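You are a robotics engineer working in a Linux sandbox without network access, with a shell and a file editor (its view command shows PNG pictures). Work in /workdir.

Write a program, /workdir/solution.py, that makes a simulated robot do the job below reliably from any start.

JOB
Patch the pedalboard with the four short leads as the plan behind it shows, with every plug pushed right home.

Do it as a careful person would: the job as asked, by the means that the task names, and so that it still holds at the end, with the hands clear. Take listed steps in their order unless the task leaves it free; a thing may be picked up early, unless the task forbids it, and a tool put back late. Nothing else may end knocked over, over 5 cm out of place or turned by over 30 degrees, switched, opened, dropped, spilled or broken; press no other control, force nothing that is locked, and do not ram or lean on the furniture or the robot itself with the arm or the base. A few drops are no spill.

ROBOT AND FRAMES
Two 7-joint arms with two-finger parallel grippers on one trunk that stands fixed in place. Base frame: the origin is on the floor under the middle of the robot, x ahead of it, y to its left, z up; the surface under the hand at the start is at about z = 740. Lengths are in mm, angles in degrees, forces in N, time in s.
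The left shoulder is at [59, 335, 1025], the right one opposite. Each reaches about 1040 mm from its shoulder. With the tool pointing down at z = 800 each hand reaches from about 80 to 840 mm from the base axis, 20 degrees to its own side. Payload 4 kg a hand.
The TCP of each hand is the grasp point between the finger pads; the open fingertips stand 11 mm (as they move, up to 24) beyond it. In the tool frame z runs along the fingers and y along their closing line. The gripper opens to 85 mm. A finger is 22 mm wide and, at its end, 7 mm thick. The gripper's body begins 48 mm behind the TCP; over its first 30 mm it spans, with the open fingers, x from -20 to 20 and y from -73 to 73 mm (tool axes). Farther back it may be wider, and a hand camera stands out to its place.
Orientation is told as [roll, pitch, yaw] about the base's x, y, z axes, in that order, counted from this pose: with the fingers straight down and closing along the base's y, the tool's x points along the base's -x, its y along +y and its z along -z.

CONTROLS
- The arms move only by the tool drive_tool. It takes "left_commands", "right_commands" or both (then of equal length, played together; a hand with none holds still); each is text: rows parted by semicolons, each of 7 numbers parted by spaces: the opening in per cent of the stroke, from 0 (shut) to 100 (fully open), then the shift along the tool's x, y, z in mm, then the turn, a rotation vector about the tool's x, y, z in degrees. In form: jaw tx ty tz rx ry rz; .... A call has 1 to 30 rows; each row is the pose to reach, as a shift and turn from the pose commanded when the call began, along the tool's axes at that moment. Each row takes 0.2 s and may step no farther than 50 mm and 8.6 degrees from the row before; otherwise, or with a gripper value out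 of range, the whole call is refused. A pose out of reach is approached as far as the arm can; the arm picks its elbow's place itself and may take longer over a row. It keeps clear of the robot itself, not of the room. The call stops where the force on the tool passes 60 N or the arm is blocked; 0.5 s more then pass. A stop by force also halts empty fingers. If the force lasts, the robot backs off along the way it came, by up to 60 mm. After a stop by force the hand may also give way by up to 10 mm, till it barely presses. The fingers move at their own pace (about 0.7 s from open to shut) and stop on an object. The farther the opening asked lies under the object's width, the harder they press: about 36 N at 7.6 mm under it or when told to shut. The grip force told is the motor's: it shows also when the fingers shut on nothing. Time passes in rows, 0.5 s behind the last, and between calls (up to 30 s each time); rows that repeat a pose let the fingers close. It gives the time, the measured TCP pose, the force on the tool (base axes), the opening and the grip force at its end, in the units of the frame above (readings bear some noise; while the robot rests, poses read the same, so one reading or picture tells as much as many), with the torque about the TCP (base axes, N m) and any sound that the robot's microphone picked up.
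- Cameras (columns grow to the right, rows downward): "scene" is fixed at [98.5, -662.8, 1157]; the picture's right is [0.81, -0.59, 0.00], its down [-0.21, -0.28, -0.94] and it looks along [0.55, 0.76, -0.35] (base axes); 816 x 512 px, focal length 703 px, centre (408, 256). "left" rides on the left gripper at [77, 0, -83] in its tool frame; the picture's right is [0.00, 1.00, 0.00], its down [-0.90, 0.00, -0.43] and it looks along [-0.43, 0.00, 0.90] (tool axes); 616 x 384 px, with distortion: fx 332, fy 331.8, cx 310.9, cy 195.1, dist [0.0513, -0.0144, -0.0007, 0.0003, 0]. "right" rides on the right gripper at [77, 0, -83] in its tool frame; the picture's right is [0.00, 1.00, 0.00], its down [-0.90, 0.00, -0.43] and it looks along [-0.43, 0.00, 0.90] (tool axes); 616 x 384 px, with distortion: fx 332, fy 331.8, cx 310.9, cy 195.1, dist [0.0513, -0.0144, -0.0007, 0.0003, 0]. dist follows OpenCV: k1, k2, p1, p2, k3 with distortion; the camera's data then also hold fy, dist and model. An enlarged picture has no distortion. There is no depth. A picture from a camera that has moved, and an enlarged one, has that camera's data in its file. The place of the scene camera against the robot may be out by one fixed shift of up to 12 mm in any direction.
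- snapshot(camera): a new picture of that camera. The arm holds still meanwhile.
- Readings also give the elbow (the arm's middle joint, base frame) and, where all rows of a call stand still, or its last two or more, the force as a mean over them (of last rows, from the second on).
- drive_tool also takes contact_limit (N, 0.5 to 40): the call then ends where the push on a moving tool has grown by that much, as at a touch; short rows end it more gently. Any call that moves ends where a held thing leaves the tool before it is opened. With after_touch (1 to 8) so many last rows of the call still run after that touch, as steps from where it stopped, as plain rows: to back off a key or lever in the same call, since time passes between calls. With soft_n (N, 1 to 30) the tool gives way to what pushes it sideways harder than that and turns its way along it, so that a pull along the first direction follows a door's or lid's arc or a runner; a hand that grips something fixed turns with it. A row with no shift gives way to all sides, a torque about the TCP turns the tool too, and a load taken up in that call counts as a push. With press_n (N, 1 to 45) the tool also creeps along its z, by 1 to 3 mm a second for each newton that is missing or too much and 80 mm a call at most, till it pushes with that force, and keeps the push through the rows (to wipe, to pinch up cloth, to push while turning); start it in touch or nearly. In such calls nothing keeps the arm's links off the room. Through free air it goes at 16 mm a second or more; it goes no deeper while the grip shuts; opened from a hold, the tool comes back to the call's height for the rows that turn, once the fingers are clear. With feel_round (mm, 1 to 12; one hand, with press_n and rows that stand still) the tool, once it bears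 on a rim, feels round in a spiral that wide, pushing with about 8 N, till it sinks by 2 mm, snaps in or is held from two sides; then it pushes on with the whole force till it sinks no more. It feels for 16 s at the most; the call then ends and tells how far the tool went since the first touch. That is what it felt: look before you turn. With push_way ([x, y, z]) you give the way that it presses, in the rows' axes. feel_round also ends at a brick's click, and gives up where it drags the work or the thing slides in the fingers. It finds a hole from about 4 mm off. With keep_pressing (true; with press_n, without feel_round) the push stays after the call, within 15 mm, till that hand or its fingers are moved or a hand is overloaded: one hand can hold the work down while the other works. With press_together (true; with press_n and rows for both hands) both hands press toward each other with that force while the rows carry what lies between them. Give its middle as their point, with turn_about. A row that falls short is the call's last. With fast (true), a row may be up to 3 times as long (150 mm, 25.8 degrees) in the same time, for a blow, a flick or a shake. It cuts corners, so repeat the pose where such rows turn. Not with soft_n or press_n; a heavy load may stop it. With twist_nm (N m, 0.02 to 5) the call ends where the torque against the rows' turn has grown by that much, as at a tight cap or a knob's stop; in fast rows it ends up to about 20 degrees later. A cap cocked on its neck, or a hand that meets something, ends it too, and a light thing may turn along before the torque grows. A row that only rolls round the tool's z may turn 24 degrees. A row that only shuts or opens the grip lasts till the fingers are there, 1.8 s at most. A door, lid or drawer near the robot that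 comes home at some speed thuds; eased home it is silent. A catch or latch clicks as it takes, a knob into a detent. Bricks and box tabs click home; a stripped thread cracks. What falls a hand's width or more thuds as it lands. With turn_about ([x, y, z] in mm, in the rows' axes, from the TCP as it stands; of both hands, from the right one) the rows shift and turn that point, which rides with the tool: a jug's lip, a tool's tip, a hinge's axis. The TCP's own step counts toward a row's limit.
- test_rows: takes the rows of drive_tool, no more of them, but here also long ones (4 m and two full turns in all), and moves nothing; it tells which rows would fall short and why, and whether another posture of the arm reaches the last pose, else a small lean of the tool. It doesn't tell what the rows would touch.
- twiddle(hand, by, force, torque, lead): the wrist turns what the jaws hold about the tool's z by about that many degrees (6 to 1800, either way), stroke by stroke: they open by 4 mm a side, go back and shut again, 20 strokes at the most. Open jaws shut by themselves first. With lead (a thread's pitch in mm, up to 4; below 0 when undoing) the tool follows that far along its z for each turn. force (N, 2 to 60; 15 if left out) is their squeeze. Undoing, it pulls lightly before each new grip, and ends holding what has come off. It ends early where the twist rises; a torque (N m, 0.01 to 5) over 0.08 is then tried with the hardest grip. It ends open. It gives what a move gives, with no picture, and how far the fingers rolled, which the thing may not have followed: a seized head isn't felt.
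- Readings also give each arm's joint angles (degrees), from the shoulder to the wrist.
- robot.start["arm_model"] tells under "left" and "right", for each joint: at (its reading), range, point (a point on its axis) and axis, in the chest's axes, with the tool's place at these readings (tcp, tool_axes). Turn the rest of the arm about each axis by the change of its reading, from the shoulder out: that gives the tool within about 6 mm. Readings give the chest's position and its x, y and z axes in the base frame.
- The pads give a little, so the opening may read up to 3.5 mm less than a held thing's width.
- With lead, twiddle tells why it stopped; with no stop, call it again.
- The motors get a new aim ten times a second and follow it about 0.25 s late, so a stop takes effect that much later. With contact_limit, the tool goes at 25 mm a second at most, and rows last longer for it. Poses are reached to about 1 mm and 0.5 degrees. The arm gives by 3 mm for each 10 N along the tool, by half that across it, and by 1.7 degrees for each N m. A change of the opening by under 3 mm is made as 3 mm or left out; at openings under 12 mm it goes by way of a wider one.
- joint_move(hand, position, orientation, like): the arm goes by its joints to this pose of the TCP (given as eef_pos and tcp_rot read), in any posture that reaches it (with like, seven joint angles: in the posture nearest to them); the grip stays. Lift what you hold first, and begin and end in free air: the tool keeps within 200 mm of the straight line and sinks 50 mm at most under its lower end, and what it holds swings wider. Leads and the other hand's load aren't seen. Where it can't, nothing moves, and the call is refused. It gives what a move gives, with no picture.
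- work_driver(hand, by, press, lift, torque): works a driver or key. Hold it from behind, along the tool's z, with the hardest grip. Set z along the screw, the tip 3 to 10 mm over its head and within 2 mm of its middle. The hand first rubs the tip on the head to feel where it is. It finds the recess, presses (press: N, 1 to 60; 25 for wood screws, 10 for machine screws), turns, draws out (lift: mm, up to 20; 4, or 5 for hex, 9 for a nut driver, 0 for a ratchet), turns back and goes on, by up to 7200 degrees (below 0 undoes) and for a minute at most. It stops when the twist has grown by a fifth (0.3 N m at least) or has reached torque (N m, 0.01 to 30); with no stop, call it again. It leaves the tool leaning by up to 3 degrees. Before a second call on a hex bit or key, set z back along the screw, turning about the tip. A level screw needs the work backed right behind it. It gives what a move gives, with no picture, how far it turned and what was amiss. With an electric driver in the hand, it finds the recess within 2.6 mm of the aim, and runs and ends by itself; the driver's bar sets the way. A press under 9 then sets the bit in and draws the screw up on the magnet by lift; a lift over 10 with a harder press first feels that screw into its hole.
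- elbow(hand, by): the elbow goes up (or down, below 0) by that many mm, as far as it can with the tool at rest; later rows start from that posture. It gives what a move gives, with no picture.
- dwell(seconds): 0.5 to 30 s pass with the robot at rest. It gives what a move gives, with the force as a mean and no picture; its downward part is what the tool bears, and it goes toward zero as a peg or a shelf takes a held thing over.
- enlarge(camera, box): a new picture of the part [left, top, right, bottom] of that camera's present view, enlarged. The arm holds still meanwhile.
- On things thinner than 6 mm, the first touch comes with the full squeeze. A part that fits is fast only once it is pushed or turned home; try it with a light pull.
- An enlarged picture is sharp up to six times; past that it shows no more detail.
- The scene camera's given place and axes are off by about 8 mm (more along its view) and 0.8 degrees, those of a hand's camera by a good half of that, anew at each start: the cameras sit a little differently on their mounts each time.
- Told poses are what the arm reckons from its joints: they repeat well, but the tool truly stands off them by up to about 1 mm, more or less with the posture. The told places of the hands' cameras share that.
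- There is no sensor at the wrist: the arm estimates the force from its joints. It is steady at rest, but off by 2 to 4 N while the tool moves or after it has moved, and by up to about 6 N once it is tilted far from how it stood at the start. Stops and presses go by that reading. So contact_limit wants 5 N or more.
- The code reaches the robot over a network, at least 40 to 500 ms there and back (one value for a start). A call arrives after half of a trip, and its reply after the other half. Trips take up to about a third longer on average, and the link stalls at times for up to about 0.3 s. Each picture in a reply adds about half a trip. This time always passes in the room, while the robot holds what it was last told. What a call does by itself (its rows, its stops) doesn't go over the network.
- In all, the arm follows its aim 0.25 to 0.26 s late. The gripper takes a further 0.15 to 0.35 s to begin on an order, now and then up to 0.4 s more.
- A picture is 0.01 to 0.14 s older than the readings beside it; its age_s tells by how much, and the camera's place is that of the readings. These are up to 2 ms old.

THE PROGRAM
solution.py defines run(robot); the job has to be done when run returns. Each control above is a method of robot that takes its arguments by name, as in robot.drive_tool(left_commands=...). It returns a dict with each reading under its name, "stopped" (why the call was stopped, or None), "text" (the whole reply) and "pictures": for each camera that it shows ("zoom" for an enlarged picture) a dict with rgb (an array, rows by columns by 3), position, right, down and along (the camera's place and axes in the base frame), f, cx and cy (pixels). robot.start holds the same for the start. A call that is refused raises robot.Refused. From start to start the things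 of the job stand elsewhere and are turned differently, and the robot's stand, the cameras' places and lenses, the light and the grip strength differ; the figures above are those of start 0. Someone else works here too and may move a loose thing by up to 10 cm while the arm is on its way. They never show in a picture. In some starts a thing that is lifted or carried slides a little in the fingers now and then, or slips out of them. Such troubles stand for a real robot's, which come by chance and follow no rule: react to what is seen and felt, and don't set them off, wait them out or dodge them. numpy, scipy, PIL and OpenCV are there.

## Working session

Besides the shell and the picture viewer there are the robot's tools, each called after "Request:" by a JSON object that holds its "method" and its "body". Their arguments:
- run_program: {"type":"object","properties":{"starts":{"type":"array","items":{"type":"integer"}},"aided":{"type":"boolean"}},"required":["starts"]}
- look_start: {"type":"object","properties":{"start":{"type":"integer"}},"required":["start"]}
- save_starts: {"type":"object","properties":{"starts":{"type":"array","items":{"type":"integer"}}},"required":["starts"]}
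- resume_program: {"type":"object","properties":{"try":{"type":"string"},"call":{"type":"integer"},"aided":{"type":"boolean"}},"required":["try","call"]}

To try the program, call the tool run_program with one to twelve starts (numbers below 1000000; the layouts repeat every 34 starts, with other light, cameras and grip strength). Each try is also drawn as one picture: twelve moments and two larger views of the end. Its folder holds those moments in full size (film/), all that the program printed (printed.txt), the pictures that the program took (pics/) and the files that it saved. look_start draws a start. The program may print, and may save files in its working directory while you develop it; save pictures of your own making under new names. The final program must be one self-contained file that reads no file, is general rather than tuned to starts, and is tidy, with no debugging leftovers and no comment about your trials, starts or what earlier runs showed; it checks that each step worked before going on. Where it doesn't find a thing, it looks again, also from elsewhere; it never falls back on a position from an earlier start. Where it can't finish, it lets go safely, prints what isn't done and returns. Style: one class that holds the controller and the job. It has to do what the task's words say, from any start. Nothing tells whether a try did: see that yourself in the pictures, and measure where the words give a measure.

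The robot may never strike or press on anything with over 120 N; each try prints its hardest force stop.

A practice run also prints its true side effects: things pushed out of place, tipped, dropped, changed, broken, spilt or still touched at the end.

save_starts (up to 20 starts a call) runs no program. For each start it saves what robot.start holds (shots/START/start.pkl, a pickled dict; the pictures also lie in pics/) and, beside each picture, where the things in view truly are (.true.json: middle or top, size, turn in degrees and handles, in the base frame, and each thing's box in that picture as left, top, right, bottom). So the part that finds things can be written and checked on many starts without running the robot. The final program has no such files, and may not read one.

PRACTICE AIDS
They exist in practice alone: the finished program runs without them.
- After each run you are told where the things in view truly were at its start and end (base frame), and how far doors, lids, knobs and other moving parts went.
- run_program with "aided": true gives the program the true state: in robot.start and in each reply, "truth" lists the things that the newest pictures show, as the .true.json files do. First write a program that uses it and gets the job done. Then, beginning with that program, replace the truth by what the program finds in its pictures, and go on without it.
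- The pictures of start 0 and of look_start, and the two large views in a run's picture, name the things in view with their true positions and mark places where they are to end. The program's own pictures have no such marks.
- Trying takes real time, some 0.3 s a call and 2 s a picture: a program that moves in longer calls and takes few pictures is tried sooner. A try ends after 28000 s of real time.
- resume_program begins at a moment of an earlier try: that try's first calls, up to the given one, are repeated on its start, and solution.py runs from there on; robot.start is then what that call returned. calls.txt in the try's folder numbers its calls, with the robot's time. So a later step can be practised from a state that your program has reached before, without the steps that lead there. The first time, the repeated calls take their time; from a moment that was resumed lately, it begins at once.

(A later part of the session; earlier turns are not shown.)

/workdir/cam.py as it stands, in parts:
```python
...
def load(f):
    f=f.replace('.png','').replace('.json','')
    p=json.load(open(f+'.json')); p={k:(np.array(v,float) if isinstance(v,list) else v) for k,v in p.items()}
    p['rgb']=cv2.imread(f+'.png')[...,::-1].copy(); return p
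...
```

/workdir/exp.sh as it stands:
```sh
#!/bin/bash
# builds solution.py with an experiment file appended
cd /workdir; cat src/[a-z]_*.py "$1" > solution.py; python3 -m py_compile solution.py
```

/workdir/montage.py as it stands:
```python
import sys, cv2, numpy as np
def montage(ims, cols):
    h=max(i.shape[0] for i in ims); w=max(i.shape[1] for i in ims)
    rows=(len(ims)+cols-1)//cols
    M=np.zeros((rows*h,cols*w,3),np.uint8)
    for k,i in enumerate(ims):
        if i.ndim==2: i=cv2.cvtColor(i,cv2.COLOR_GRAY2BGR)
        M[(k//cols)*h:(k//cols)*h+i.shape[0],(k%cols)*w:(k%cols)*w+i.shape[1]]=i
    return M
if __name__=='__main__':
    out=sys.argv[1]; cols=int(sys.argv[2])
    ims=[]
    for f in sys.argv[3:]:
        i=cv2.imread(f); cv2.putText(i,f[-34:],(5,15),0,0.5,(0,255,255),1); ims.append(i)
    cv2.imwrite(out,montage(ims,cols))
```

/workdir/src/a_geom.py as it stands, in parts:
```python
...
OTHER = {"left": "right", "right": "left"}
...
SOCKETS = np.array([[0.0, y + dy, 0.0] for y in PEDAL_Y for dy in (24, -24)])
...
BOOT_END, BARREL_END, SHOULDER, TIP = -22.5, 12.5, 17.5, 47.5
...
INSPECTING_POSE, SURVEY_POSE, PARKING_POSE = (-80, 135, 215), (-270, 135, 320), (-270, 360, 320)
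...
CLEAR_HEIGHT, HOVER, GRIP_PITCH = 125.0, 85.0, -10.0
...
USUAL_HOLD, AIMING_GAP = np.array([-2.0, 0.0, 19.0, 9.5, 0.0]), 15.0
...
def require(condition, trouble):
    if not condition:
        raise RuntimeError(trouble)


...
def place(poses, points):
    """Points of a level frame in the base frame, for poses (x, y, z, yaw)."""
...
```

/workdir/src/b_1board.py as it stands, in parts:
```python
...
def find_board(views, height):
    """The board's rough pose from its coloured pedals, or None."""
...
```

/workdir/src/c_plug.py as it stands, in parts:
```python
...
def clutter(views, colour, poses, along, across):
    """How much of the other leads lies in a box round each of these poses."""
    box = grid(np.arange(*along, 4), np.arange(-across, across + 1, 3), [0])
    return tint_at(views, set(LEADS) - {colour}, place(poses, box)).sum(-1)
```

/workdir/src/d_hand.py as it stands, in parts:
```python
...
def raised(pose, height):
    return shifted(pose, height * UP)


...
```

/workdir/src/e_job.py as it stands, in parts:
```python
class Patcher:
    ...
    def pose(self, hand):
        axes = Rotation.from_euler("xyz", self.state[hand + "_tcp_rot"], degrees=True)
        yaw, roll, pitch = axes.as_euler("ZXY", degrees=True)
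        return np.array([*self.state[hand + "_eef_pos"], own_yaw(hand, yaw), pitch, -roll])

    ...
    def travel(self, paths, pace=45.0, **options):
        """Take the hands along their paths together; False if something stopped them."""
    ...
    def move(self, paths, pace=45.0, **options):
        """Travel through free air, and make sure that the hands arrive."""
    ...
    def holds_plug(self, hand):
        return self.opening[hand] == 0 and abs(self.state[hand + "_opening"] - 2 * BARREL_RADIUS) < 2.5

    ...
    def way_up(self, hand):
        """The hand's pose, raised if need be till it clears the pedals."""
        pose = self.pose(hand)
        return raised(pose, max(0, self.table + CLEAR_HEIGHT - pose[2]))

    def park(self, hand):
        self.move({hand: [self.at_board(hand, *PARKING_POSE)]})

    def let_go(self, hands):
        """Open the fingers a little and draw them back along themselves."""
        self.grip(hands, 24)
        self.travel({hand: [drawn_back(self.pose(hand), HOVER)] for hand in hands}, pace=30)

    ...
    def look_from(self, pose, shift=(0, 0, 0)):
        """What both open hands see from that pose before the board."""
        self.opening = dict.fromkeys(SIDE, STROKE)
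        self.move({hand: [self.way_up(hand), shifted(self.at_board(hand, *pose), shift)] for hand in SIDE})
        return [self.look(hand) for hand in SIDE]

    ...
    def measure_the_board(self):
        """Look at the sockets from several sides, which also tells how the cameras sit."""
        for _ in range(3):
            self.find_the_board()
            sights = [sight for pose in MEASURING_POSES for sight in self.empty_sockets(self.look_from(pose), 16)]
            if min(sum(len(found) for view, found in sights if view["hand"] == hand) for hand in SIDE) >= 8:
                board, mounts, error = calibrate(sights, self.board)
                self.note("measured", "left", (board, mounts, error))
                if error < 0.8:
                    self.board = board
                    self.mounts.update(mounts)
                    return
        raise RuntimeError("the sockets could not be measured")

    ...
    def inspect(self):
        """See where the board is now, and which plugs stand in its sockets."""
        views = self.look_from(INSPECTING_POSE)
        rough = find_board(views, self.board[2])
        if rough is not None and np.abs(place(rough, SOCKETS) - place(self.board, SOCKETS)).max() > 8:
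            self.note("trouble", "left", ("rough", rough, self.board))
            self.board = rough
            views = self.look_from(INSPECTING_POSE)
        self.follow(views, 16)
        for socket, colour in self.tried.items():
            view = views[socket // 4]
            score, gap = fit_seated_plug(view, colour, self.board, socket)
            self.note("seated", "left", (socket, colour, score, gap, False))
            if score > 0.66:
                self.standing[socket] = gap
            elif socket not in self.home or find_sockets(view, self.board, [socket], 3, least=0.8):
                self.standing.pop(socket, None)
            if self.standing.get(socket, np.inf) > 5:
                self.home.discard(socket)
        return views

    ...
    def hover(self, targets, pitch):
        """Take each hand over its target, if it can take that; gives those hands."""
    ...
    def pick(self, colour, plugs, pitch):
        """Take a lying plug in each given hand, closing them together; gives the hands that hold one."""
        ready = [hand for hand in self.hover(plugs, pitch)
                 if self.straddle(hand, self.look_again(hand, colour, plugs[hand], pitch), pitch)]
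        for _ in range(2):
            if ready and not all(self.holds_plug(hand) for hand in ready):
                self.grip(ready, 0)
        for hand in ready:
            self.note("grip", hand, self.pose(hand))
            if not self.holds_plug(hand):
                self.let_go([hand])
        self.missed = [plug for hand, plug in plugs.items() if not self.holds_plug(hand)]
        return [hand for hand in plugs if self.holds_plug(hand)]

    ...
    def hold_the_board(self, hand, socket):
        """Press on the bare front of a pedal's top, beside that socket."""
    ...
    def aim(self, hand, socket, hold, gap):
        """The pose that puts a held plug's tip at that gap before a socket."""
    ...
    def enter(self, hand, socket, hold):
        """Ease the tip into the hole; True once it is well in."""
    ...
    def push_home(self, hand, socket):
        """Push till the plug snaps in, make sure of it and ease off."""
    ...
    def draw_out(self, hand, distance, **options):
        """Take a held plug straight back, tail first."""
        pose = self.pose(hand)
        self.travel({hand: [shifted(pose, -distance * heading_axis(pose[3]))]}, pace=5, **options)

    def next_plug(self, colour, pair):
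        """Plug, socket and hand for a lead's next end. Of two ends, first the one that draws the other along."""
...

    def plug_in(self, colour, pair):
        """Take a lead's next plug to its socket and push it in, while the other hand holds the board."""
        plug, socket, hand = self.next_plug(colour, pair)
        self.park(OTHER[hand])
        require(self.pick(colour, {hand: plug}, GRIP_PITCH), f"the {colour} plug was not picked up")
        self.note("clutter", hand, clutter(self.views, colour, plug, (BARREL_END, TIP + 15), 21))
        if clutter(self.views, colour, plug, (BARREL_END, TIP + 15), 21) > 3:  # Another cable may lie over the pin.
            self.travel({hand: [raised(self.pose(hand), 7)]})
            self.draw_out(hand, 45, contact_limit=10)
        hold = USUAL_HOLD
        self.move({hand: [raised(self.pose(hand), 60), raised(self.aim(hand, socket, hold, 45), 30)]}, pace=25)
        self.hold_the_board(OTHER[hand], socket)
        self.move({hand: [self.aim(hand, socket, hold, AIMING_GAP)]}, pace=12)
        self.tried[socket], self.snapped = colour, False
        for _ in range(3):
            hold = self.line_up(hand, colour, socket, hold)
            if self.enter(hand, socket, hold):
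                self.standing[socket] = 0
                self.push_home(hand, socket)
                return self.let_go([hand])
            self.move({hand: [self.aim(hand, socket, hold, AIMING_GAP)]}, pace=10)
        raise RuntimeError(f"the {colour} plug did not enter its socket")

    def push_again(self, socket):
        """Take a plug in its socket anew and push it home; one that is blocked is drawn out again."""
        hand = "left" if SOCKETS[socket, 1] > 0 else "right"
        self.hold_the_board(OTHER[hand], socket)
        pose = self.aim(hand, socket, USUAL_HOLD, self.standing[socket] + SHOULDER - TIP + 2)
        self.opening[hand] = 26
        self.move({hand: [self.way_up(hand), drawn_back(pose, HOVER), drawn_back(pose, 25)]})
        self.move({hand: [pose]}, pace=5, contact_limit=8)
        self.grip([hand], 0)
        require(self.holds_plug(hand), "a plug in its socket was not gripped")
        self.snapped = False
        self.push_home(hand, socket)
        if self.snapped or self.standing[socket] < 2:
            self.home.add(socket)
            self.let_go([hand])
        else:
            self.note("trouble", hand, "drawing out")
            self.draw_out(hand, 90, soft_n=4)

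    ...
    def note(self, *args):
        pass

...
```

Request:
{"method": "run_program", "body": {"starts": [41,42,43,44,45,46,47,48,49,50]}}

```text
start 41: the program ran to its end; ended at 706 s after 443 calls; force stops 0; side effects: none; picture: runs/021_start41/film.png
truly, at the start (base frame, mm): red patch lead middle [511.0, -18.0, 743.0]; red jack plug middle [522.0, 189.0, 747.0], turned 157.0 degrees; red jack plug middle [502.0, -224.0, 747.0], turned 166.0 degrees; yellow patch lead middle [595.0, -7.0, 743.0]; yellow jack plug middle [597.0, 200.0, 747.0], turned 174.0 degrees; yellow jack plug middle [593.0, -214.0, 747.0], turned 3.0 degrees; green patch lead middle [631.0, -16.0, 743.0]; green jack plug middle [631.0, 191.0, 747.0], turned 163.0 degrees; green jack plug middle [631.0, -223.0, 747.0], turned 21.0 degrees; purple patch lead middle [692.0, 67.0, 743.0]; purple jack plug middle [715.0, 272.0, 748.0], turned 89.0 degrees; purple jack plug middle [667.0, -139.0, 747.0], turned 21.0 degrees; red scrap tray middle [598.0, 320.0, 756.0], turned -90.0 degrees; green blade switch middle [533.0, -345.0, 763.0], turned -90.0 degrees; pedalboard middle [786.0, -19.0, 781.0], turned -86.0 degrees; blue shielding can middle [575.0, 515.0, 841.0], turned -90.0 degrees
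truly, at the end (base frame, mm): red patch lead middle [603.0, 0.0, 770.0]; red jack plug middle [693.0, 119.0, 781.0], turned -82.0 degrees; red jack plug middle [713.0, -109.0, 781.0], turned -86.0 degrees; yellow patch lead middle [607.0, -156.0, 765.0]; yellow jack plug middle [709.0, -61.0, 781.0], turned -84.0 degrees; yellow jack plug middle [723.0, -222.0, 781.0], turned -87.0 degrees; green patch lead middle [604.0, -90.0, 762.0]; green jack plug middle [703.0, 5.0, 781.0], turned -84.0 degrees; green jack plug middle [719.0, -174.0, 781.0], turned -86.0 degrees; purple patch lead middle [581.0, 97.0, 762.0]; purple jack plug middle [689.0, 167.0, 781.0], turned -82.0 degrees; purple jack plug middle [699.0, 53.0, 781.0], turned -85.0 degrees; green blade switch middle [533.0, -345.0, 763.0], turned -90.0 degrees; cream switch tip middle [508.0, -410.0, 748.0], turned -90.0 degrees; red scrap tray middle [598.0, 320.0, 756.0], turned -90.0 degrees; red pickguard middle [672.0, -418.0, 763.0], turned -90.0 degrees

start 42: the program ran to its end; ended at 684 s after 403 calls; force stops 0; side effects: none; picture: runs/021_start42/film.png
truly, at the start (base frame, mm): red patch lead middle [480.0, 15.0, 743.0]; red jack plug middle [489.0, 222.0, 747.0], turned 158.0 degrees; red jack plug middle [472.0, -192.0, 747.0], turned 167.0 degrees; yellow patch lead middle [545.0, -29.0, 743.0]; yellow jack plug middle [542.0, 178.0, 747.0], turned 175.0 degrees; yellow jack plug middle [549.0, -236.0, 747.0], turned 4.0 degrees; green patch lead middle [595.0, -5.0, 743.0]; green jack plug middle [596.0, 202.0, 747.0], turned 163.0 degrees; green jack plug middle [595.0, -212.0, 747.0], turned 18.0 degrees; purple patch lead middle [625.0, -6.0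, 743.0]; purple jack plug middle [625.0, 201.0, 747.0], turned 174.0 degrees; purple jack plug middle [625.0, -213.0, 747.0], turned 3.0 degrees; red scrap tray middle [548.0, 320.0, 756.0], turned -90.0 degrees; blue shielding can middle [525.0, 515.0, 841.0], turned -90.0 degrees; green blade switch middle [483.0, -345.0, 763.0], turned -90.0 degrees; cream switch tip middle [458.0, -410.0, 748.0], turned -90.0 degrees
truly, at the end (base frame, mm): red patch lead middle [563.0, 35.0, 770.0]; red jack plug middle [657.0, 151.0, 781.0], turned -84.0 degrees; red jack plug middle [669.0, -77.0, 781.0], turned -88.0 degrees; yellow patch lead middle [561.0, -121.0, 765.0]; yellow jack plug middle [667.0, -29.0, 781.0], turned -86.0 degrees; yellow jack plug middle [675.0, -191.0, 781.0], turned -90.0 degrees; green patch lead middle [561.0, -55.0, 762.0]; green jack plug middle [663.0, 37.0, 781.0], turned -86.0 degrees; green jack plug middle [673.0, -143.0, 781.0], turned -89.0 degrees; purple patch lead middle [545.0, 132.0, 762.0]; purple jack plug middle [654.0, 199.0, 781.0], turned -85.0 degrees; purple jack plug middle [660.0, 85.0, 781.0], turned -88.0 degrees; green blade switch middle [483.0, -345.0, 763.0], turned -90.0 degrees; red scrap tray middle [548.0, 320.0, 756.0], turned -90.0 degrees; cream switch tip middle [458.0, -410.0, 748.0], turned -90.0 degrees

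start 43: the program ran to its end; ended at 671 s after 393 calls; force stops 0; side effects: none; picture: runs/021_start43/film.png
truly, at the start (base frame, mm): red patch lead middle [463.0, -33.0, 743.0]; red jack plug middle [463.0, 174.0, 747.0], turned 160.0 degrees; red jack plug middle [462.0, -240.0, 747.0], turned 169.0 degrees; yellow patch lead middle [525.0, -22.0, 743.0]; yellow jack plug middle [519.0, 185.0, 747.0], turned 176.0 degrees; yellow jack plug middle [530.0, -229.0, 747.0], turned 5.0 degrees; green patch lead middle [582.0, -36.0, 743.0]; green jack plug middle [593.0, 171.0, 747.0], turned 160.0 degrees; green jack plug middle [571.0, -243.0, 747.0], turned 15.0 degrees; purple patch lead middle [632.0, -20.0, 743.0]; purple jack plug middle [631.0, 187.0, 747.0], turned 174.0 degrees; purple jack plug middle [632.0, -227.0, 747.0], turned 3.0 degrees; red scrap tray middle [548.0, 320.0, 756.0], turned -90.0 degrees; green blade switch middle [483.0, -345.0, 763.0], turned -90.0 degrees; blue shielding can middle [525.0, 515.0, 841.0], turned -90.0 degrees; cream switch tip middle [458.0, -410.0, 748.0], turned -90.0 degrees
truly, at the end (base frame, mm): red patch lead middle [550.0, 39.0, 770.0]; red jack plug middle [650.0, 149.0, 781.0], turned -88.0 degrees; red jack plug middle [650.0, -79.0, 781.0], turned -91.0 degrees; yellow patch lead middle [540.0, -117.0, 765.0]; yellow jack plug middle [650.0, -31.0, 781.0], turned -89.0 degrees; yellow jack plug middle [650.0, -193.0, 781.0], turned -92.0 degrees; green patch lead middle [543.0, -51.0, 763.0]; green jack plug middle [650.0, 35.0, 781.0], turned -89.0 degrees; green jack plug middle [650.0, -145.0, 781.0], turned -92.0 degrees; purple patch lead middle [537.0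, 136.0, 762.0]; purple jack plug middle [650.0, 197.0, 781.0], turned -86.0 degrees; purple jack plug middle [650.0, 83.0, 781.0], turned -91.0 degrees; green blade switch middle [483.0, -345.0, 763.0], turned -90.0 degrees; red scrap tray middle [548.0, 320.0, 756.0], turned -90.0 degrees; cream switch tip middle [458.0, -410.0, 748.0], turned -90.0 degrees

start 44: the program ran to its end; ended at 654 s after 394 calls; force stops 0; side effects: none; picture: runs/021_start44/film.png
truly, at the start (base frame, mm): red patch lead middle [449.0, -30.0, 743.0]; red jack plug middle [413.0, 174.0, 747.0], turned 170.0 degrees; red jack plug middle [486.0, -234.0, 747.0], turned 179.0 degrees; yellow patch lead middle [520.0, 8.0, 743.0]; yellow jack plug middle [498.0, 214.0, 747.0], turned -180.0 degrees; yellow jack plug middle [542.0, -198.0, 747.0], turned 9.0 degrees; green patch lead middle [584.0, -5.0, 743.0]; green jack plug middle [587.0, 202.0, 747.0], turned 162.0 degrees; green jack plug middle [581.0, -212.0, 747.0], turned 17.0 degrees; purple patch lead middle [636.0, -29.0, 743.0]; purple jack plug middle [640.0, 178.0, 747.0], turned 173.0 degrees; purple jack plug middle [632.0, -236.0, 747.0], turned 2.0 degrees; red scrap tray middle [548.0, 320.0, 756.0], turned -90.0 degrees; green blade switch middle [483.0, -345.0, 763.0], turned -90.0 degrees; blue shielding can middle [525.0, 515.0, 841.0], turned -90.0 degrees; cream switch tip middle [458.0, -410.0, 748.0], turned -90.0 degrees
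truly, at the end (base frame, mm): red patch lead middle [571.0, 54.0, 770.0]; red jack plug middle [676.0, 159.0, 781.0], turned -90.0 degrees; red jack plug middle [666.0, -69.0, 781.0], turned -93.0 degrees; yellow patch lead middle [554.0, -101.0, 765.0]; yellow jack plug middle [668.0, -21.0, 781.0], turned -92.0 degrees; yellow jack plug middle [661.0, -183.0, 781.0], turned -94.0 degrees; green patch lead middle [560.0, -36.0, 763.0]; green jack plug middle [671.0, 45.0, 781.0], turned -92.0 degrees; green jack plug middle [663.0, -135.0, 781.0], turned -94.0 degrees; purple patch lead middle [563.0, 151.0, 762.0]; purple jack plug middle [678.0, 207.0, 781.0], turned -90.0 degrees; purple jack plug middle [673.0, 93.0, 781.0], turned -93.0 degrees; red scrap tray middle [548.0, 320.0, 756.0], turned -90.0 degrees; green blade switch middle [483.0, -345.0, 763.0], turned -90.0 degrees; blue shielding can middle [525.0, 515.0, 841.0], turned -90.0 degrees; cream switch tip middle [458.0, -410.0, 748.0], turned -90.0 degrees

start 45: the program ran to its end; ended at 710 s after 417 calls; force stops 0; side effects: none; picture: runs/021_start45/film.png
truly, at the start (base frame, mm): red patch lead middle [496.0, -131.0, 743.0]; red jack plug middle [454.0, 71.0, 747.0], turned 172.0 degrees; red jack plug middle [538.0, -334.0, 747.0], turned -179.0 degrees; yellow patch lead middle [589.0, -131.0, 743.0]; yellow jack plug middle [597.0, 76.0, 747.0], turned 172.0 degrees; yellow jack plug middle [580.0, -338.0, 747.0], turned 1.0 degrees; green patch lead middle [639.0, -104.0, 743.0]; green jack plug middle [634.0, 103.0, 747.0], turned 165.0 degrees; green jack plug middle [645.0, -311.0, 747.0], turned 20.0 degrees; purple patch lead middle [675.0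, -106.0, 743.0]; purple jack plug middle [675.0, 101.0, 747.0], turned 174.0 degrees; purple jack plug middle [675.0, -313.0, 747.0], turned 3.0 degrees; green blade switch middle [533.0, -445.0, 763.0], turned -90.0 degrees; cream switch tip middle [508.0, -510.0, 748.0], turned -90.0 degrees; red scrap tray middle [598.0, 220.0, 756.0], turned -90.0 degrees; blue shielding can middle [575.0, 415.0, 841.0], turned -90.0 degrees
truly, at the end (base frame, mm): red patch lead middle [602.0, -88.0, 771.0]; red jack plug middle [697.0, 27.0, 781.0], turned -85.0 degrees; red jack plug middle [708.0, -201.0, 781.0], turned -88.0 degrees; yellow patch lead middle [600.0, -244.0, 765.0]; yellow jack plug middle [706.0, -153.0, 781.0], turned -87.0 degrees; yellow jack plug middle [713.0, -315.0, 781.0], turned -90.0 degrees; green patch lead middle [600.0, -178.0, 763.0]; green jack plug middle [702.0, -87.0, 781.0], turned -87.0 degrees; green jack plug middle [711.0, -267.0, 781.0], turned -91.0 degrees; purple patch lead middle [585.0, 9.0, 762.0]; purple jack plug middle [695.0, 75.0, 781.0], turned -85.0 degrees; purple jack plug middle [700.0, -39.0, 781.0], turned -88.0 degrees; green blade switch middle [533.0, -445.0, 763.0], turned -90.0 degrees; cream switch tip middle [508.0, -510.0, 748.0], turned -90.0 degrees; red scrap tray middle [598.0, 220.0, 756.0], turned -90.0 degrees

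start 46: the program ran to its end; ended at 723 s after 393 calls; force stops 0; side effects: none; picture: runs/021_start46/film.png
truly, at the start (base frame, mm): red patch lead middle [464.0, 44.0, 743.0]; red jack plug middle [445.0, 250.0, 747.0], turned 165.0 degrees; red jack plug middle [483.0, -162.0, 747.0], turned 174.0 degrees; yellow patch lead middle [521.0, 0.0, 743.0]; yellow jack plug middle [512.0, 206.0, 747.0], turned 177.0 degrees; yellow jack plug middle [530.0, -207.0, 747.0], turned 6.0 degrees; green patch lead middle [590.0, -16.0, 743.0]; green jack plug middle [594.0, 191.0, 747.0], turned 160.0 degrees; green jack plug middle [586.0, -223.0, 747.0], turned 21.0 degrees; purple patch lead middle [628.0, 76.0, 743.0]; purple jack plug middle [645.0, 282.0, 747.0], turned 170.0 degrees; purple jack plug middle [610.0, -130.0, 747.0], turned -2.0 degrees; red scrap tray middle [548.0, 320.0, 756.0], turned -90.0 degrees; blue shielding can middle [525.0, 515.0, 841.0], turned -90.0 degrees; dead white valve middle [525.0, 515.0, 839.0], turned -90.0 degrees; green blade switch middle [483.0, -345.0, 763.0], turned -90.0 degrees
truly, at the end (base frame, mm): red patch lead middle [571.0, 68.0, 770.0]; red jack plug middle [673.0, 176.0, 781.0], turned -88.0 degrees; red jack plug middle [669.0, -52.0, 781.0], turned -92.0 degrees; yellow patch lead middle [559.0, -88.0, 765.0]; yellow jack plug middle [670.0, -4.0, 781.0], turned -90.0 degrees; yellow jack plug middle [667.0, -166.0, 781.0], turned -94.0 degrees; green patch lead middle [563.0, -22.0, 762.0]; green jack plug middle [671.0, 62.0, 781.0], turned -90.0 degrees; green jack plug middle [668.0, -118.0, 781.0], turned -93.0 degrees; purple patch lead middle [560.0, 165.0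, 762.0]; purple jack plug middle [674.0, 224.0, 781.0], turned -88.0 degrees; purple jack plug middle [672.0, 110.0, 781.0], turned -92.0 degrees; red scrap tray middle [533.0, 325.0, 756.0], turned -95.0 degrees; green blade switch middle [483.0, -345.0, 763.0], turned -90.0 degrees; blue shielding can middle [525.0, 515.0, 841.0], turned -90.0 degrees; dead white valve middle [525.0, 515.0, 839.0], turned -90.0 degrees

start 47: the program ran to its end; ended at 774 s after 438 calls; force stops 0; side effects: none; picture: runs/021_start47/film.png
truly, at the start (base frame, mm): red patch lead middle [517.0, -110.0, 743.0]; red jack plug middle [524.0, 97.0, 747.0], turned 158.0 degrees; red jack plug middle [511.0, -317.0, 747.0], turned 167.0 degrees; yellow patch lead middle [583.0, -105.0, 743.0]; yellow jack plug middle [581.0, 102.0, 747.0], turned 175.0 degrees; yellow jack plug middle [585.0, -312.0, 747.0], turned 4.0 degrees; green patch lead middle [642.0, -115.0, 743.0]; green jack plug middle [642.0, 92.0, 747.0], turned 163.0 degrees; green jack plug middle [641.0, -322.0, 747.0], turned 18.0 degrees; purple patch lead middle [678.0, -91.0, 743.0]; purple jack plug middle [682.0, 116.0, 747.0], turned 173.0 degrees; purple jack plug middle [675.0, -298.0, 747.0], turned 2.0 degrees; red scrap tray middle [598.0, 220.0, 756.0], turned -90.0 degrees; green blade switch middle [533.0, -445.0, 763.0], turned -90.0 degrees; blue shielding can middle [575.0, 415.0, 841.0], turned -90.0 degrees; pedalboard middle [785.0, -67.0, 781.0], turned -88.0 degrees
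truly, at the end (base frame, mm): red patch lead middle [610.0, -35.0, 770.0]; red jack plug middle [707.0, 77.0, 781.0], turned -86.0 degrees; red jack plug middle [713.0, -150.0, 781.0], turned -90.0 degrees; yellow patch lead middle [604.0, -192.0, 764.0]; yellow jack plug middle [711.0, -103.0, 781.0], turned -88.0 degrees; yellow jack plug middle [716.0, -264.0, 781.0], turned -91.0 degrees; green patch lead middle [605.0, -125.0, 762.0]; green jack plug middle [710.0, -36.0, 781.0], turned -87.0 degrees; green jack plug middle [715.0, -216.0, 781.0], turned -93.0 degrees; purple patch lead middle [594.0, 61.0, 762.0]; purple jack plug middle [705.0, 126.0, 781.0], turned -85.0 degrees; purple jack plug middle [708.0, 11.0, 781.0], turned -89.0 degrees; red scrap tray middle [598.0, 220.0, 756.0], turned -90.0 degrees; green blade switch middle [533.0, -445.0, 763.0], turned -90.0 degrees; cream switch tip middle [508.0, -510.0, 748.0], turned -90.0 degrees; blue shielding can middle [575.0, 415.0, 841.0], turned -90.0 degrees
the purple plug could not be lined up with its socket

start 48: the program ran to its end; ended at 777 s after 438 calls; force stops 0; side effects: none; picture: runs/021_start48/film.png
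truly, at the start (base frame, mm): red patch lead middle [454.0, -64.0, 743.0]; red jack plug middle [431.0, 142.0, 747.0], turned 166.0 degrees; red jack plug middle [477.0, -270.0, 747.0], turned 175.0 degrees; yellow patch lead middle [534.0, -98.0, 743.0]; yellow jack plug middle [538.0, 109.0, 747.0], turned 173.0 degrees; yellow jack plug middle [529.0, -305.0, 747.0], turned 2.0 degrees; green patch lead middle [586.0, -88.0, 743.0]; green jack plug middle [593.0, 119.0, 747.0], turned 159.0 degrees; green jack plug middle [580.0, -295.0, 747.0], turned 20.0 degrees; purple patch lead middle [660.0, 9.0, 743.0]; purple jack plug middle [710.0, 210.0, 747.0], turned -8.0 degrees; purple jack plug middle [610.0, -192.0, 747.0], turned 156.0 degrees; red scrap tray middle [548.0, 220.0, 756.0], turned -90.0 degrees; blue shielding can middle [525.0, 415.0, 841.0], turned -90.0 degrees; dead white valve middle [525.0, 415.0, 839.0], turned -90.0 degrees; green blade switch middle [483.0, -445.0, 763.0], turned -90.0 degrees
truly, at the end (base frame, mm): red patch lead middle [570.0, -80.0, 770.0]; red jack plug middle [669.0, 31.0, 781.0], turned -88.0 degrees; red jack plug middle [670.0, -197.0, 781.0], turned -90.0 degrees; yellow patch lead middle [561.0, -236.0, 765.0]; yellow jack plug middle [670.0, -149.0, 781.0], turned -89.0 degrees; yellow jack plug middle [671.0, -311.0, 781.0], turned -95.0 degrees; green patch lead middle [563.0, -169.0, 762.0]; green jack plug middle [670.0, -83.0, 781.0], turned -89.0 degrees; green jack plug middle [670.0, -263.0, 781.0], turned -92.0 degrees; purple patch lead middle [556.0, 18.0, 763.0]; purple jack plug middle [669.0, 79.0, 781.0], turned -89.0 degrees; purple jack plug middle [669.0, -35.0, 781.0], turned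 -90.0 degrees; green blade switch middle [483.0, -445.0, 763.0], turned -90.0 degrees; red scrap tray middle [548.0, 220.0, 756.0], turned -90.0 degrees; cream switch tip middle [458.0, -510.0, 748.0], turned -90.0 degrees

start 49: the program ran to its end; ended at 659 s after 396 calls; force stops 0; side effects: none; picture: runs/021_start49/film.png
truly, at the start (base frame, mm): red patch lead middle [455.0, 10.0, 743.0]; red jack plug middle [490.0, 213.0, 747.0], turned 150.0 degrees; red jack plug middle [420.0, -195.0, 747.0], turned 159.0 degrees; yellow patch lead middle [526.0, -25.0, 743.0]; yellow jack plug middle [527.0, 182.0, 747.0], turned 174.0 degrees; yellow jack plug middle [525.0, -232.0, 747.0], turned 3.0 degrees; green patch lead middle [572.0, 11.0, 743.0]; green jack plug middle [572.0, 218.0, 747.0], turned 163.0 degrees; green jack plug middle [571.0, -196.0, 747.0], turned 18.0 degrees; purple patch lead middle [618.0, -24.0, 743.0]; purple jack plug middle [614.0, 182.0, 747.0], turned 175.0 degrees; purple jack plug middle [623.0, -231.0, 747.0], turned 4.0 degrees; red scrap tray middle [548.0, 320.0, 756.0], turned -90.0 degrees; pedalboard middle [732.0, 2.0, 781.0], turned -93.0 degrees; green blade switch middle [483.0, -345.0, 763.0], turned -90.0 degrees; blue shielding can middle [525.0, 515.0, 841.0], turned -90.0 degrees
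truly, at the end (base frame, mm): red patch lead middle [559.0, 47.0, 770.0]; red jack plug middle [664.0, 152.0, 781.0], turned -89.0 degrees; red jack plug middle [654.0, -75.0, 781.0], turned -95.0 degrees; yellow patch lead middle [542.0, -109.0, 766.0]; yellow jack plug middle [656.0, -27.0, 781.0], turned -92.0 degrees; yellow jack plug middle [649.0, -189.0, 781.0], turned -110.0 degrees; green patch lead middle [549.0, -42.0, 763.0]; green jack plug middle [659.0, 39.0, 781.0], turned -92.0 degrees; green jack plug middle [651.0, -141.0, 781.0], turned -95.0 degrees; purple patch lead middle [551.0, 145.0, 762.0]; purple jack plug middle [666.0, 201.0, 781.0], turned -88.0 degrees; purple jack plug middle [661.0, 87.0, 781.0], turned -93.0 degrees; red scrap tray middle [548.0, 320.0, 756.0], turned -90.0 degrees; green blade switch middle [483.0, -345.0, 763.0], turned -90.0 degrees; cream switch tip middle [458.0, -410.0, 748.0], turned -90.0 degrees; blue shielding can middle [525.0, 515.0, 841.0], turned -90.0 degrees

start 50: the program ran to its end; ended at 654 s after 407 calls; force stops 0; side effects: none; picture: runs/021_start50/film.png
truly, at the start (base frame, mm): red patch lead middle [461.0, -37.0, 743.0]; red jack plug middle [468.0, 170.0, 747.0], turned 158.0 degrees; red jack plug middle [454.0, -244.0, 747.0], turned 167.0 degrees; yellow patch lead middle [518.0, -31.0, 743.0]; yellow jack plug middle [507.0, 176.0, 747.0], turned 177.0 degrees; yellow jack plug middle [528.0, -238.0, 747.0], turned 6.0 degrees; green patch lead middle [565.0, 3.0, 743.0]; green jack plug middle [564.0, 210.0, 747.0], turned 164.0 degrees; green jack plug middle [567.0, -204.0, 747.0], turned 19.0 degrees; purple patch lead middle [652.0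, 106.0, 743.0]; purple jack plug middle [658.0, 313.0, 747.0], turned 172.0 degrees; purple jack plug middle [644.0, -101.0, 747.0], turned 1.0 degrees; green blade switch middle [483.0, -345.0, 763.0], turned -90.0 degrees; red scrap tray middle [548.0, 320.0, 756.0], turned -90.0 degrees; cream switch tip middle [458.0, -410.0, 748.0], turned -90.0 degrees; blue shielding can middle [525.0, 515.0, 841.0], turned -90.0 degrees
truly, at the end (base frame, mm): red patch lead middle [573.0, 44.0, 770.0]; red jack plug middle [675.0, 152.0, 781.0], turned -89.0 degrees; red jack plug middle [671.0, -76.0, 781.0], turned -91.0 degrees; yellow patch lead middle [560.0, -112.0, 765.0]; yellow jack plug middle [672.0, -28.0, 781.0], turned -90.0 degrees; yellow jack plug middle [669.0, -190.0, 781.0], turned -94.0 degrees; green patch lead middle [565.0, -46.0, 762.0]; green jack plug middle [673.0, 38.0, 781.0], turned -90.0 degrees; green jack plug middle [670.0, -142.0, 781.0], turned -93.0 degrees; purple patch lead middle [561.0, 141.0, 762.0]; purple jack plug middle [676.0, 200.0, 781.0], turned -88.0 degrees; purple jack plug middle [674.0, 86.0, 781.0], turned -92.0 degrees; red scrap tray middle [548.0, 320.0, 756.0], turned -90.0 degrees; green blade switch middle [483.0, -345.0, 763.0], turned -90.0 degrees; cream switch tip middle [458.0, -410.0, 748.0], turned -90.0 degrees; blue shielding can middle [525.0, 515.0, 841.0], turned -90.0 degrees
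```

```bash
cd /workdir && cat cpics.py && grep -n "enlarge" runs/021_start47/calls.txt | head -30 | cut -c1-150; ls runs/021_start47/pics | wc -l; ls runs/021_start47/pics | sed -n '1,5p'
```

```text
# pictures of a run between two call numbers: python3 cpics.py run a b cols [scale]
import sys,os,cv2,json,re
from montage import montage
run,a,b,cols=sys.argv[1],int(sys.argv[2]),int(sys.argv[3]),int(sys.argv[4]); sc=float(sys.argv[5]) if len(sys.argv)>5 else .75
calls=[l for l in open(f'runs/{run}/calls.txt') if re.match(r'\s*\d+',l)]
shots=[int(re.match(r'\s*(\d+)',l).group(1)) for l in calls if 'snapshot' in l or 'enlarge' in l]
fs=sorted((f for f in os.listdir(f'runs/{run}/pics') if f.endswith('.png') and not f.startswith('000')),key=lambda f:int(f.split('_')[0]))
assert len(fs)==len(shots),(len(fs),len(shots))
ims=[]
for n,f in zip(shots,fs):
    if a<=n<=b:
        i=cv2.resize(cv2.imread(f'runs/{run}/pics/'+f)[::-1,::-1],None,fx=sc,fy=sc,interpolation=cv2.INTER_AREA); cv2.putText(i,f'{run} call {n} {f[:-4]}',(4,14),0,.45,(0,255,255),1); ims.append(i)
cv2.imwrite(sys.argv[6] if len(sys.argv)>6 else 'v/a.png',montage(ims,cols)); print(len(ims))
22:22 25.9 s enlarge
146:146 245.4 s enlarge
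147:147 245.8 s enlarge
181:181 310.2 s enlarge
182:182 310.6 s enlarge
184:184 312.9 s enlarge
185:185 313.3 s enlarge
187:187 316.4 s enlarge
188:188 316.8 s enlarge
190:190 319.6 s enlarge
191:191 320.0 s enlarge
220:220 377.6 s enlarge
221:221 377.9 s enlarge
223:223 381.3 s enlarge
224:224 381.7 s enlarge
256:256 442.0 s enlarge
257:257 442.4 s enlarge
289:289 505.2 s enlarge
290:290 505.6 s enlarge
322:322 566.7 s enlarge
323:323 567.0 s enlarge
355:355 629.0 s enlarge
356:356 629.4 s enlarge
388:388 688.5 s enlarge
389:389 688.9 s enlarge
421:421 749.0 s enlarge
422:422 749.3 s enlarge
252
000_left.json
000_left.png
000_right.json
000_right.png
000_scene.json
```

```bash
cd /workdir && python3 cpics.py 021_start47 168 226 4 0.6 && sed -n 170,196p runs/021_start47/calls.txt | cut -c1-200
```

```text
19
170 285.7 s drive_tool
171 287.4 s drive_tool
172 288.6 s drive_tool
173 291.1 s drive_tool
174 295.3 s drive_tool
175 299.6 s drive_tool
176 299.9 s snapshot
177 304.8 s drive_tool
178 306.3 s drive_tool
179 308.4 s drive_tool
180 310.0 s drive_tool
181 310.2 s enlarge
182 310.6 s enlarge
183 312.7 s drive_tool
184 312.9 s enlarge
185 313.3 s enlarge
186 316.2 s drive_tool
187 316.4 s enlarge
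188 316.8 s enlarge
189 319.4 s drive_tool
190 319.6 s enlarge
191 320.0 s enlarge
192 323.4 s drive_tool
193 324.9 s drive_tool
194 327.0 s drive_tool
195 328.8 s drive_tool
196 329.8 s drive_tool
```

View /workdir/v/a.png

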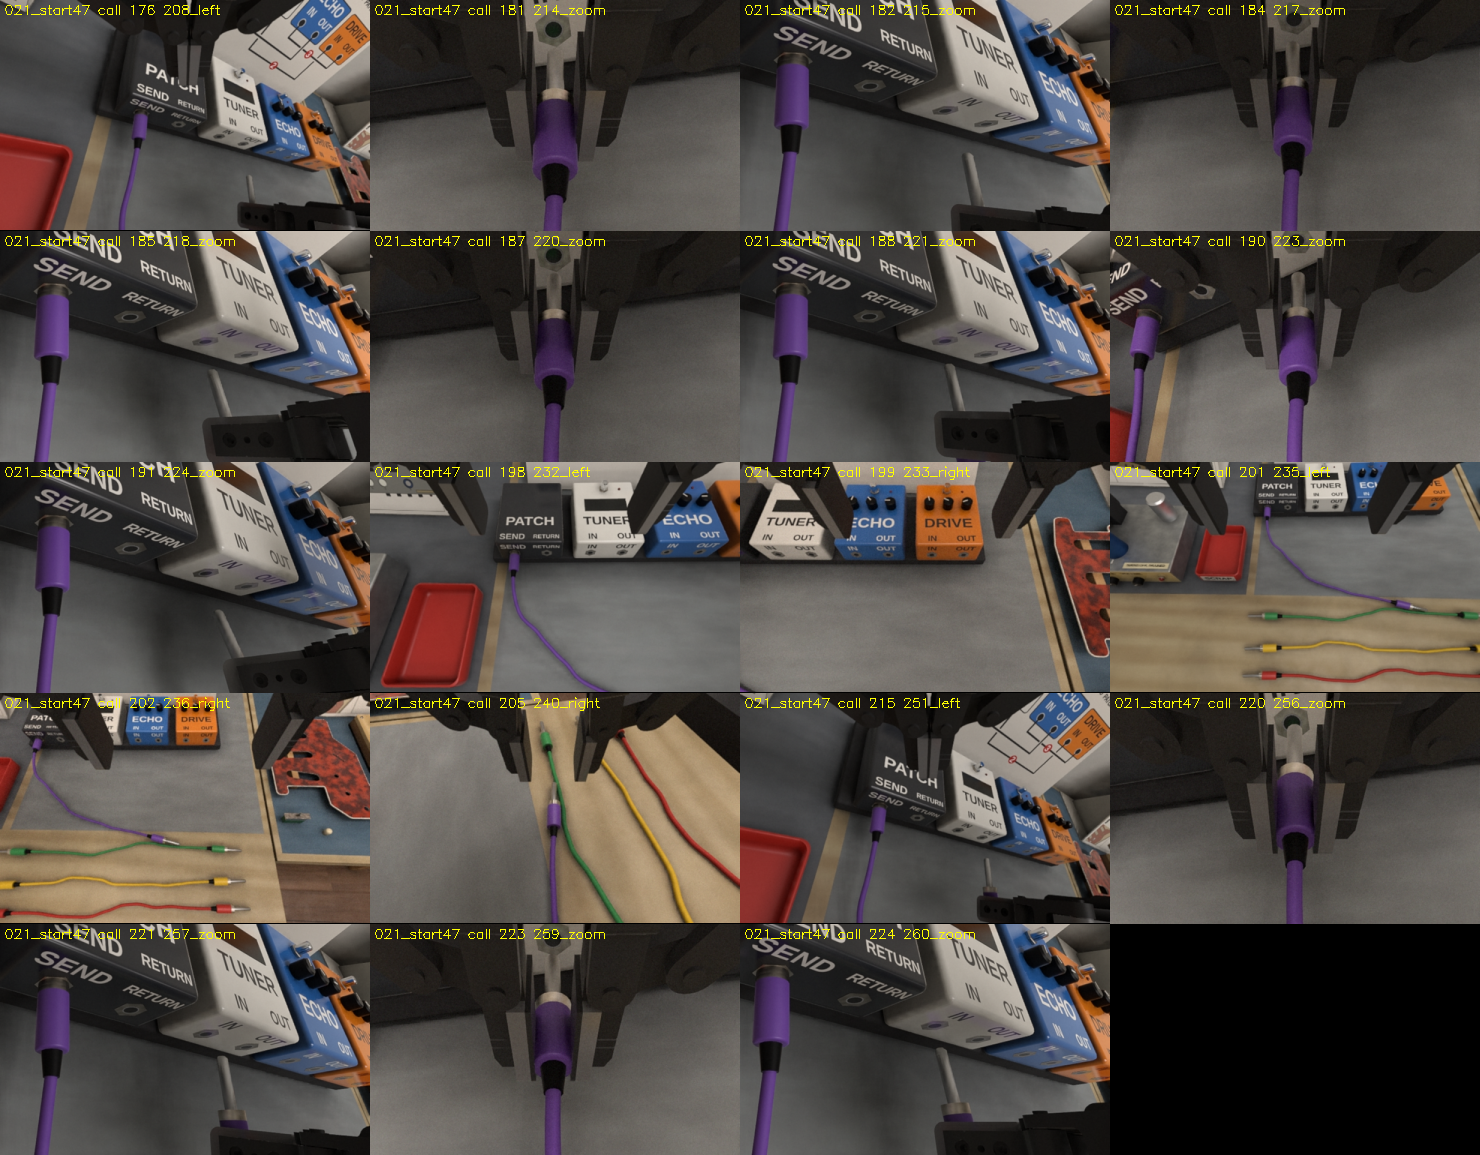

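```bash
cd /workdir && python3 - <<'E'
import os,re,cv2,json,numpy as np
from montage import montage
run='021_start46'
calls=[l for l in open(f'runs/{run}/calls.txt') if re.match(r'\s*\d+',l)]
shots=[int(re.match(r'\s*(\d+)',l).group(1)) for l in calls if 'snapshot' in l or 'enlarge' in l]
fs=sorted((f for f in os.listdir(f'runs/{run}/pics') if f.endswith('.png') and not f.startswith('000')),key=lambda f:int(f.split('_')[0]))
ims=[]
for n,f in zip(shots,fs):
    j=json.load(open(f'runs/{run}/pics/'+f[:-4]+'.json'))
    if 'left' in f and j['position'][2]>1120 and n>20 and n<240:
        i=cv2.imread(f'runs/{run}/pics/'+f)[::-1,::-1].copy(); cv2.putText(i,f'call {n}',(4,14),0,.5,(0,255,255),1); ims.append(i[:300,:480])
cv2.imwrite('v/a.png',montage(ims,3)); print(len(ims))
E
```

```text
8
```

View /workdir/v/a.png

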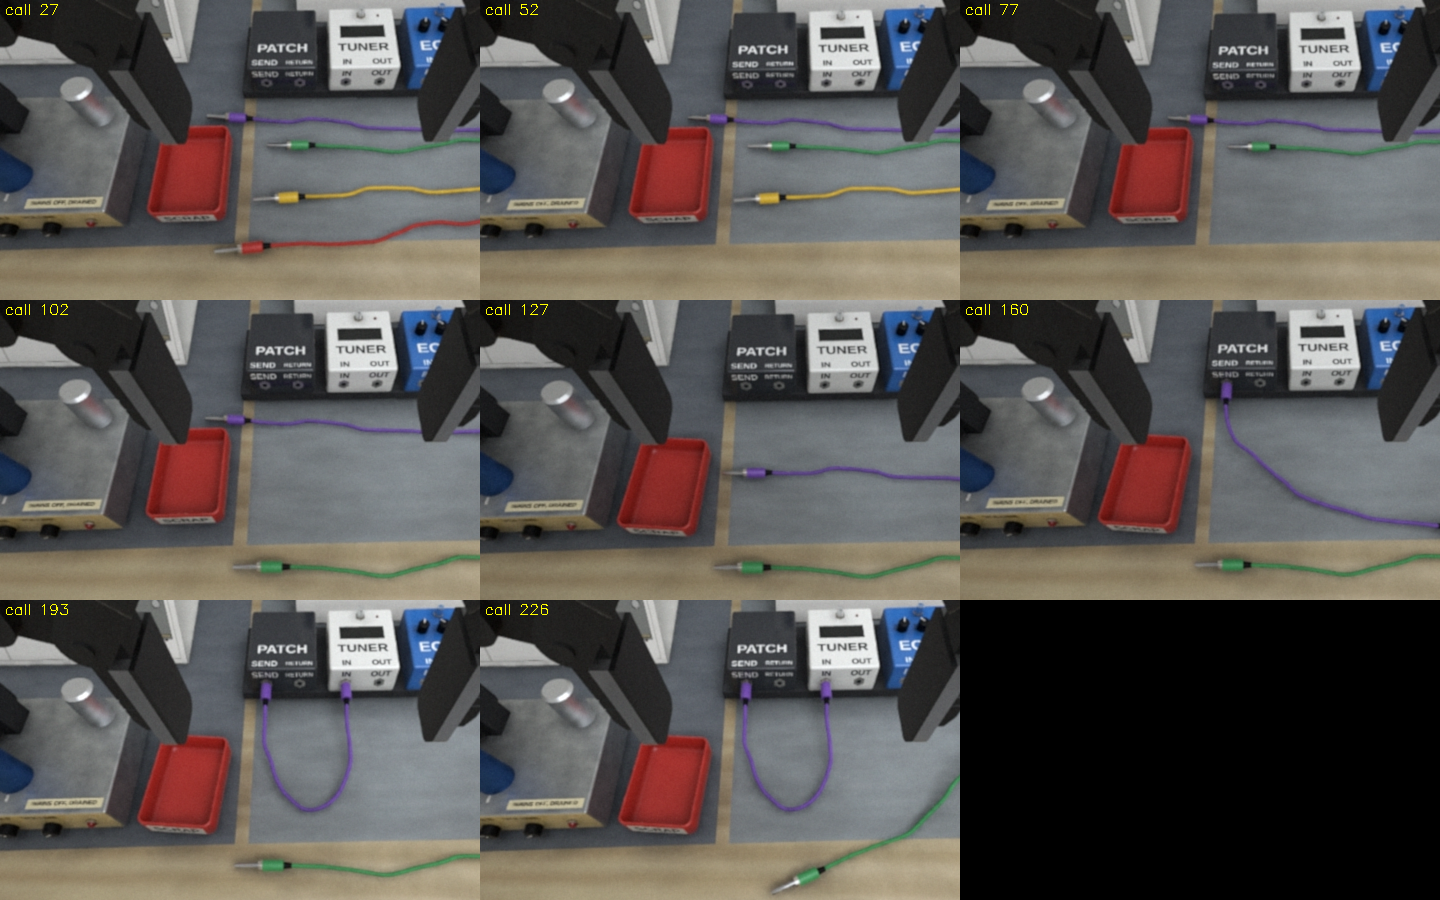

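```bash
cd /workdir && python3 - <<'E'
p='src/e_job.py'; s=open(p).read()
def rep(a,b):
    global s
    assert s.count(a)==1,a
    s=s.replace(a,b)
rep('''        views = self.look_from(INSPECTING_POSE)
        rough = find_board(views, self.board[2])
        if rough is not None and np.abs(place(rough, SOCKETS) - place(self.board, SOCKETS)).max() > 8:
            self.note("trouble", "left", ("rough", rough, self.board))
            self.board = rough
            views = self.look_from(INSPECTING_POSE)
''','''        for _ in range(3):
            views = self.look_from(INSPECTING_POSE)
            rough = find_board(views, self.board[2])
            if rough is None or np.abs(place(rough, SOCKETS) - place(self.board, SOCKETS)).max() < 8:
                break
            self.note("trouble", "left", ("rough", rough, self.board))
            self.board = rough
''')
rep('''        ready = [hand for hand in self.hover(plugs, pitch)
''','''        self.missed = list(plugs.values())
        ready = [hand for hand in self.hover(plugs, pitch)
''')
a=s.index("    def plug_in(self"); b=s.index("    def push_again(self")
s=s[:a]+'''    def insert(self, hand, colour, socket):
        """Bring a held plug from before its socket into the hole, while the other hand holds the board."""
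        hold = USUAL_HOLD
        self.hold_the_board(OTHER[hand], socket)
        self.tried[socket], self.snapped = colour, False
        for _ in range(3):
            self.move({hand: [self.aim(hand, socket, hold, AIMING_GAP)]}, pace=12)
            hold = self.line_up(hand, colour, socket, hold)
            if self.enter(hand, socket, hold):
                self.standing[socket] = 0
                return
        raise RuntimeError(f"the {colour} plug did not enter its socket")

    def put_back(self, hand, way):
        """Take a held plug back along the way that it came, and lay it down."""
        other = OTHER[hand]
        self.draw_out(hand, 25)
        self.travel({other: [self.way_up(other)]}, pace=30)
        self.park(other)
        self.move({hand: [*way[:0:-1], raised(way[0], 18)]}, pace=25)
        self.travel({hand: way[:1]}, pace=3, contact_limit=8)
        self.let_go([hand])

    def plug_in(self, colour, pair):
        """Take a lead's next plug to its socket and push it home."""
        plug, socket, hand = self.next_plug(colour, pair)
        self.park(OTHER[hand])
        require(self.pick(colour, {hand: plug}, GRIP_PITCH), f"the {colour} plug was not picked up")
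        self.note("clutter", hand, clutter(self.views, colour, plug, (BARREL_END, TIP + 15), 21))
        if clutter(self.views, colour, plug, (BARREL_END, TIP + 15), 21) > 3:  # Another cable may lie over the pin.
            self.travel({hand: [raised(self.pose(hand), 7)]})
            self.draw_out(hand, 45, contact_limit=10)
        way = [self.pose(hand), raised(self.pose(hand), 60), raised(self.aim(hand, socket, USUAL_HOLD, 45), 30)]
        self.move({hand: way[1:]}, pace=25)
        try:
            self.insert(hand, colour, socket)
        except RuntimeError:
            if self.holds_plug(hand):
                self.put_back(hand, way)
            raise
        self.push_home(hand, socket)
        self.let_go([hand])

'''+s[b:]
open(p,'w').write(s)
E
cat > x5.py <<'E'

# provoked faults, for practice only
class Sab(Dev):
    done = set()
    def once(s, k):
        if k in s.done: return False
        s.done.add(k); s.log('TROUBLE provoked', k); return True
    def line_up(s, hand, colour, socket, hold):
        r = Dev.line_up(s, hand, colour, socket, hold)
        if s.once(('fail', socket)): raise RuntimeError('provoked')
        return r
def run(robot):
    d = Sab(Spy(robot)); d.data = []
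    try: d.run()
    except Exception: d.log(traceback.format_exc()); print(traceback.format_exc()[-400:])
    print('t', d.robot.t)
    pickle.dump(d.data, open('data.pkl', 'wb'))
E
./exp.sh x5.py
```

```text
(no output)
```

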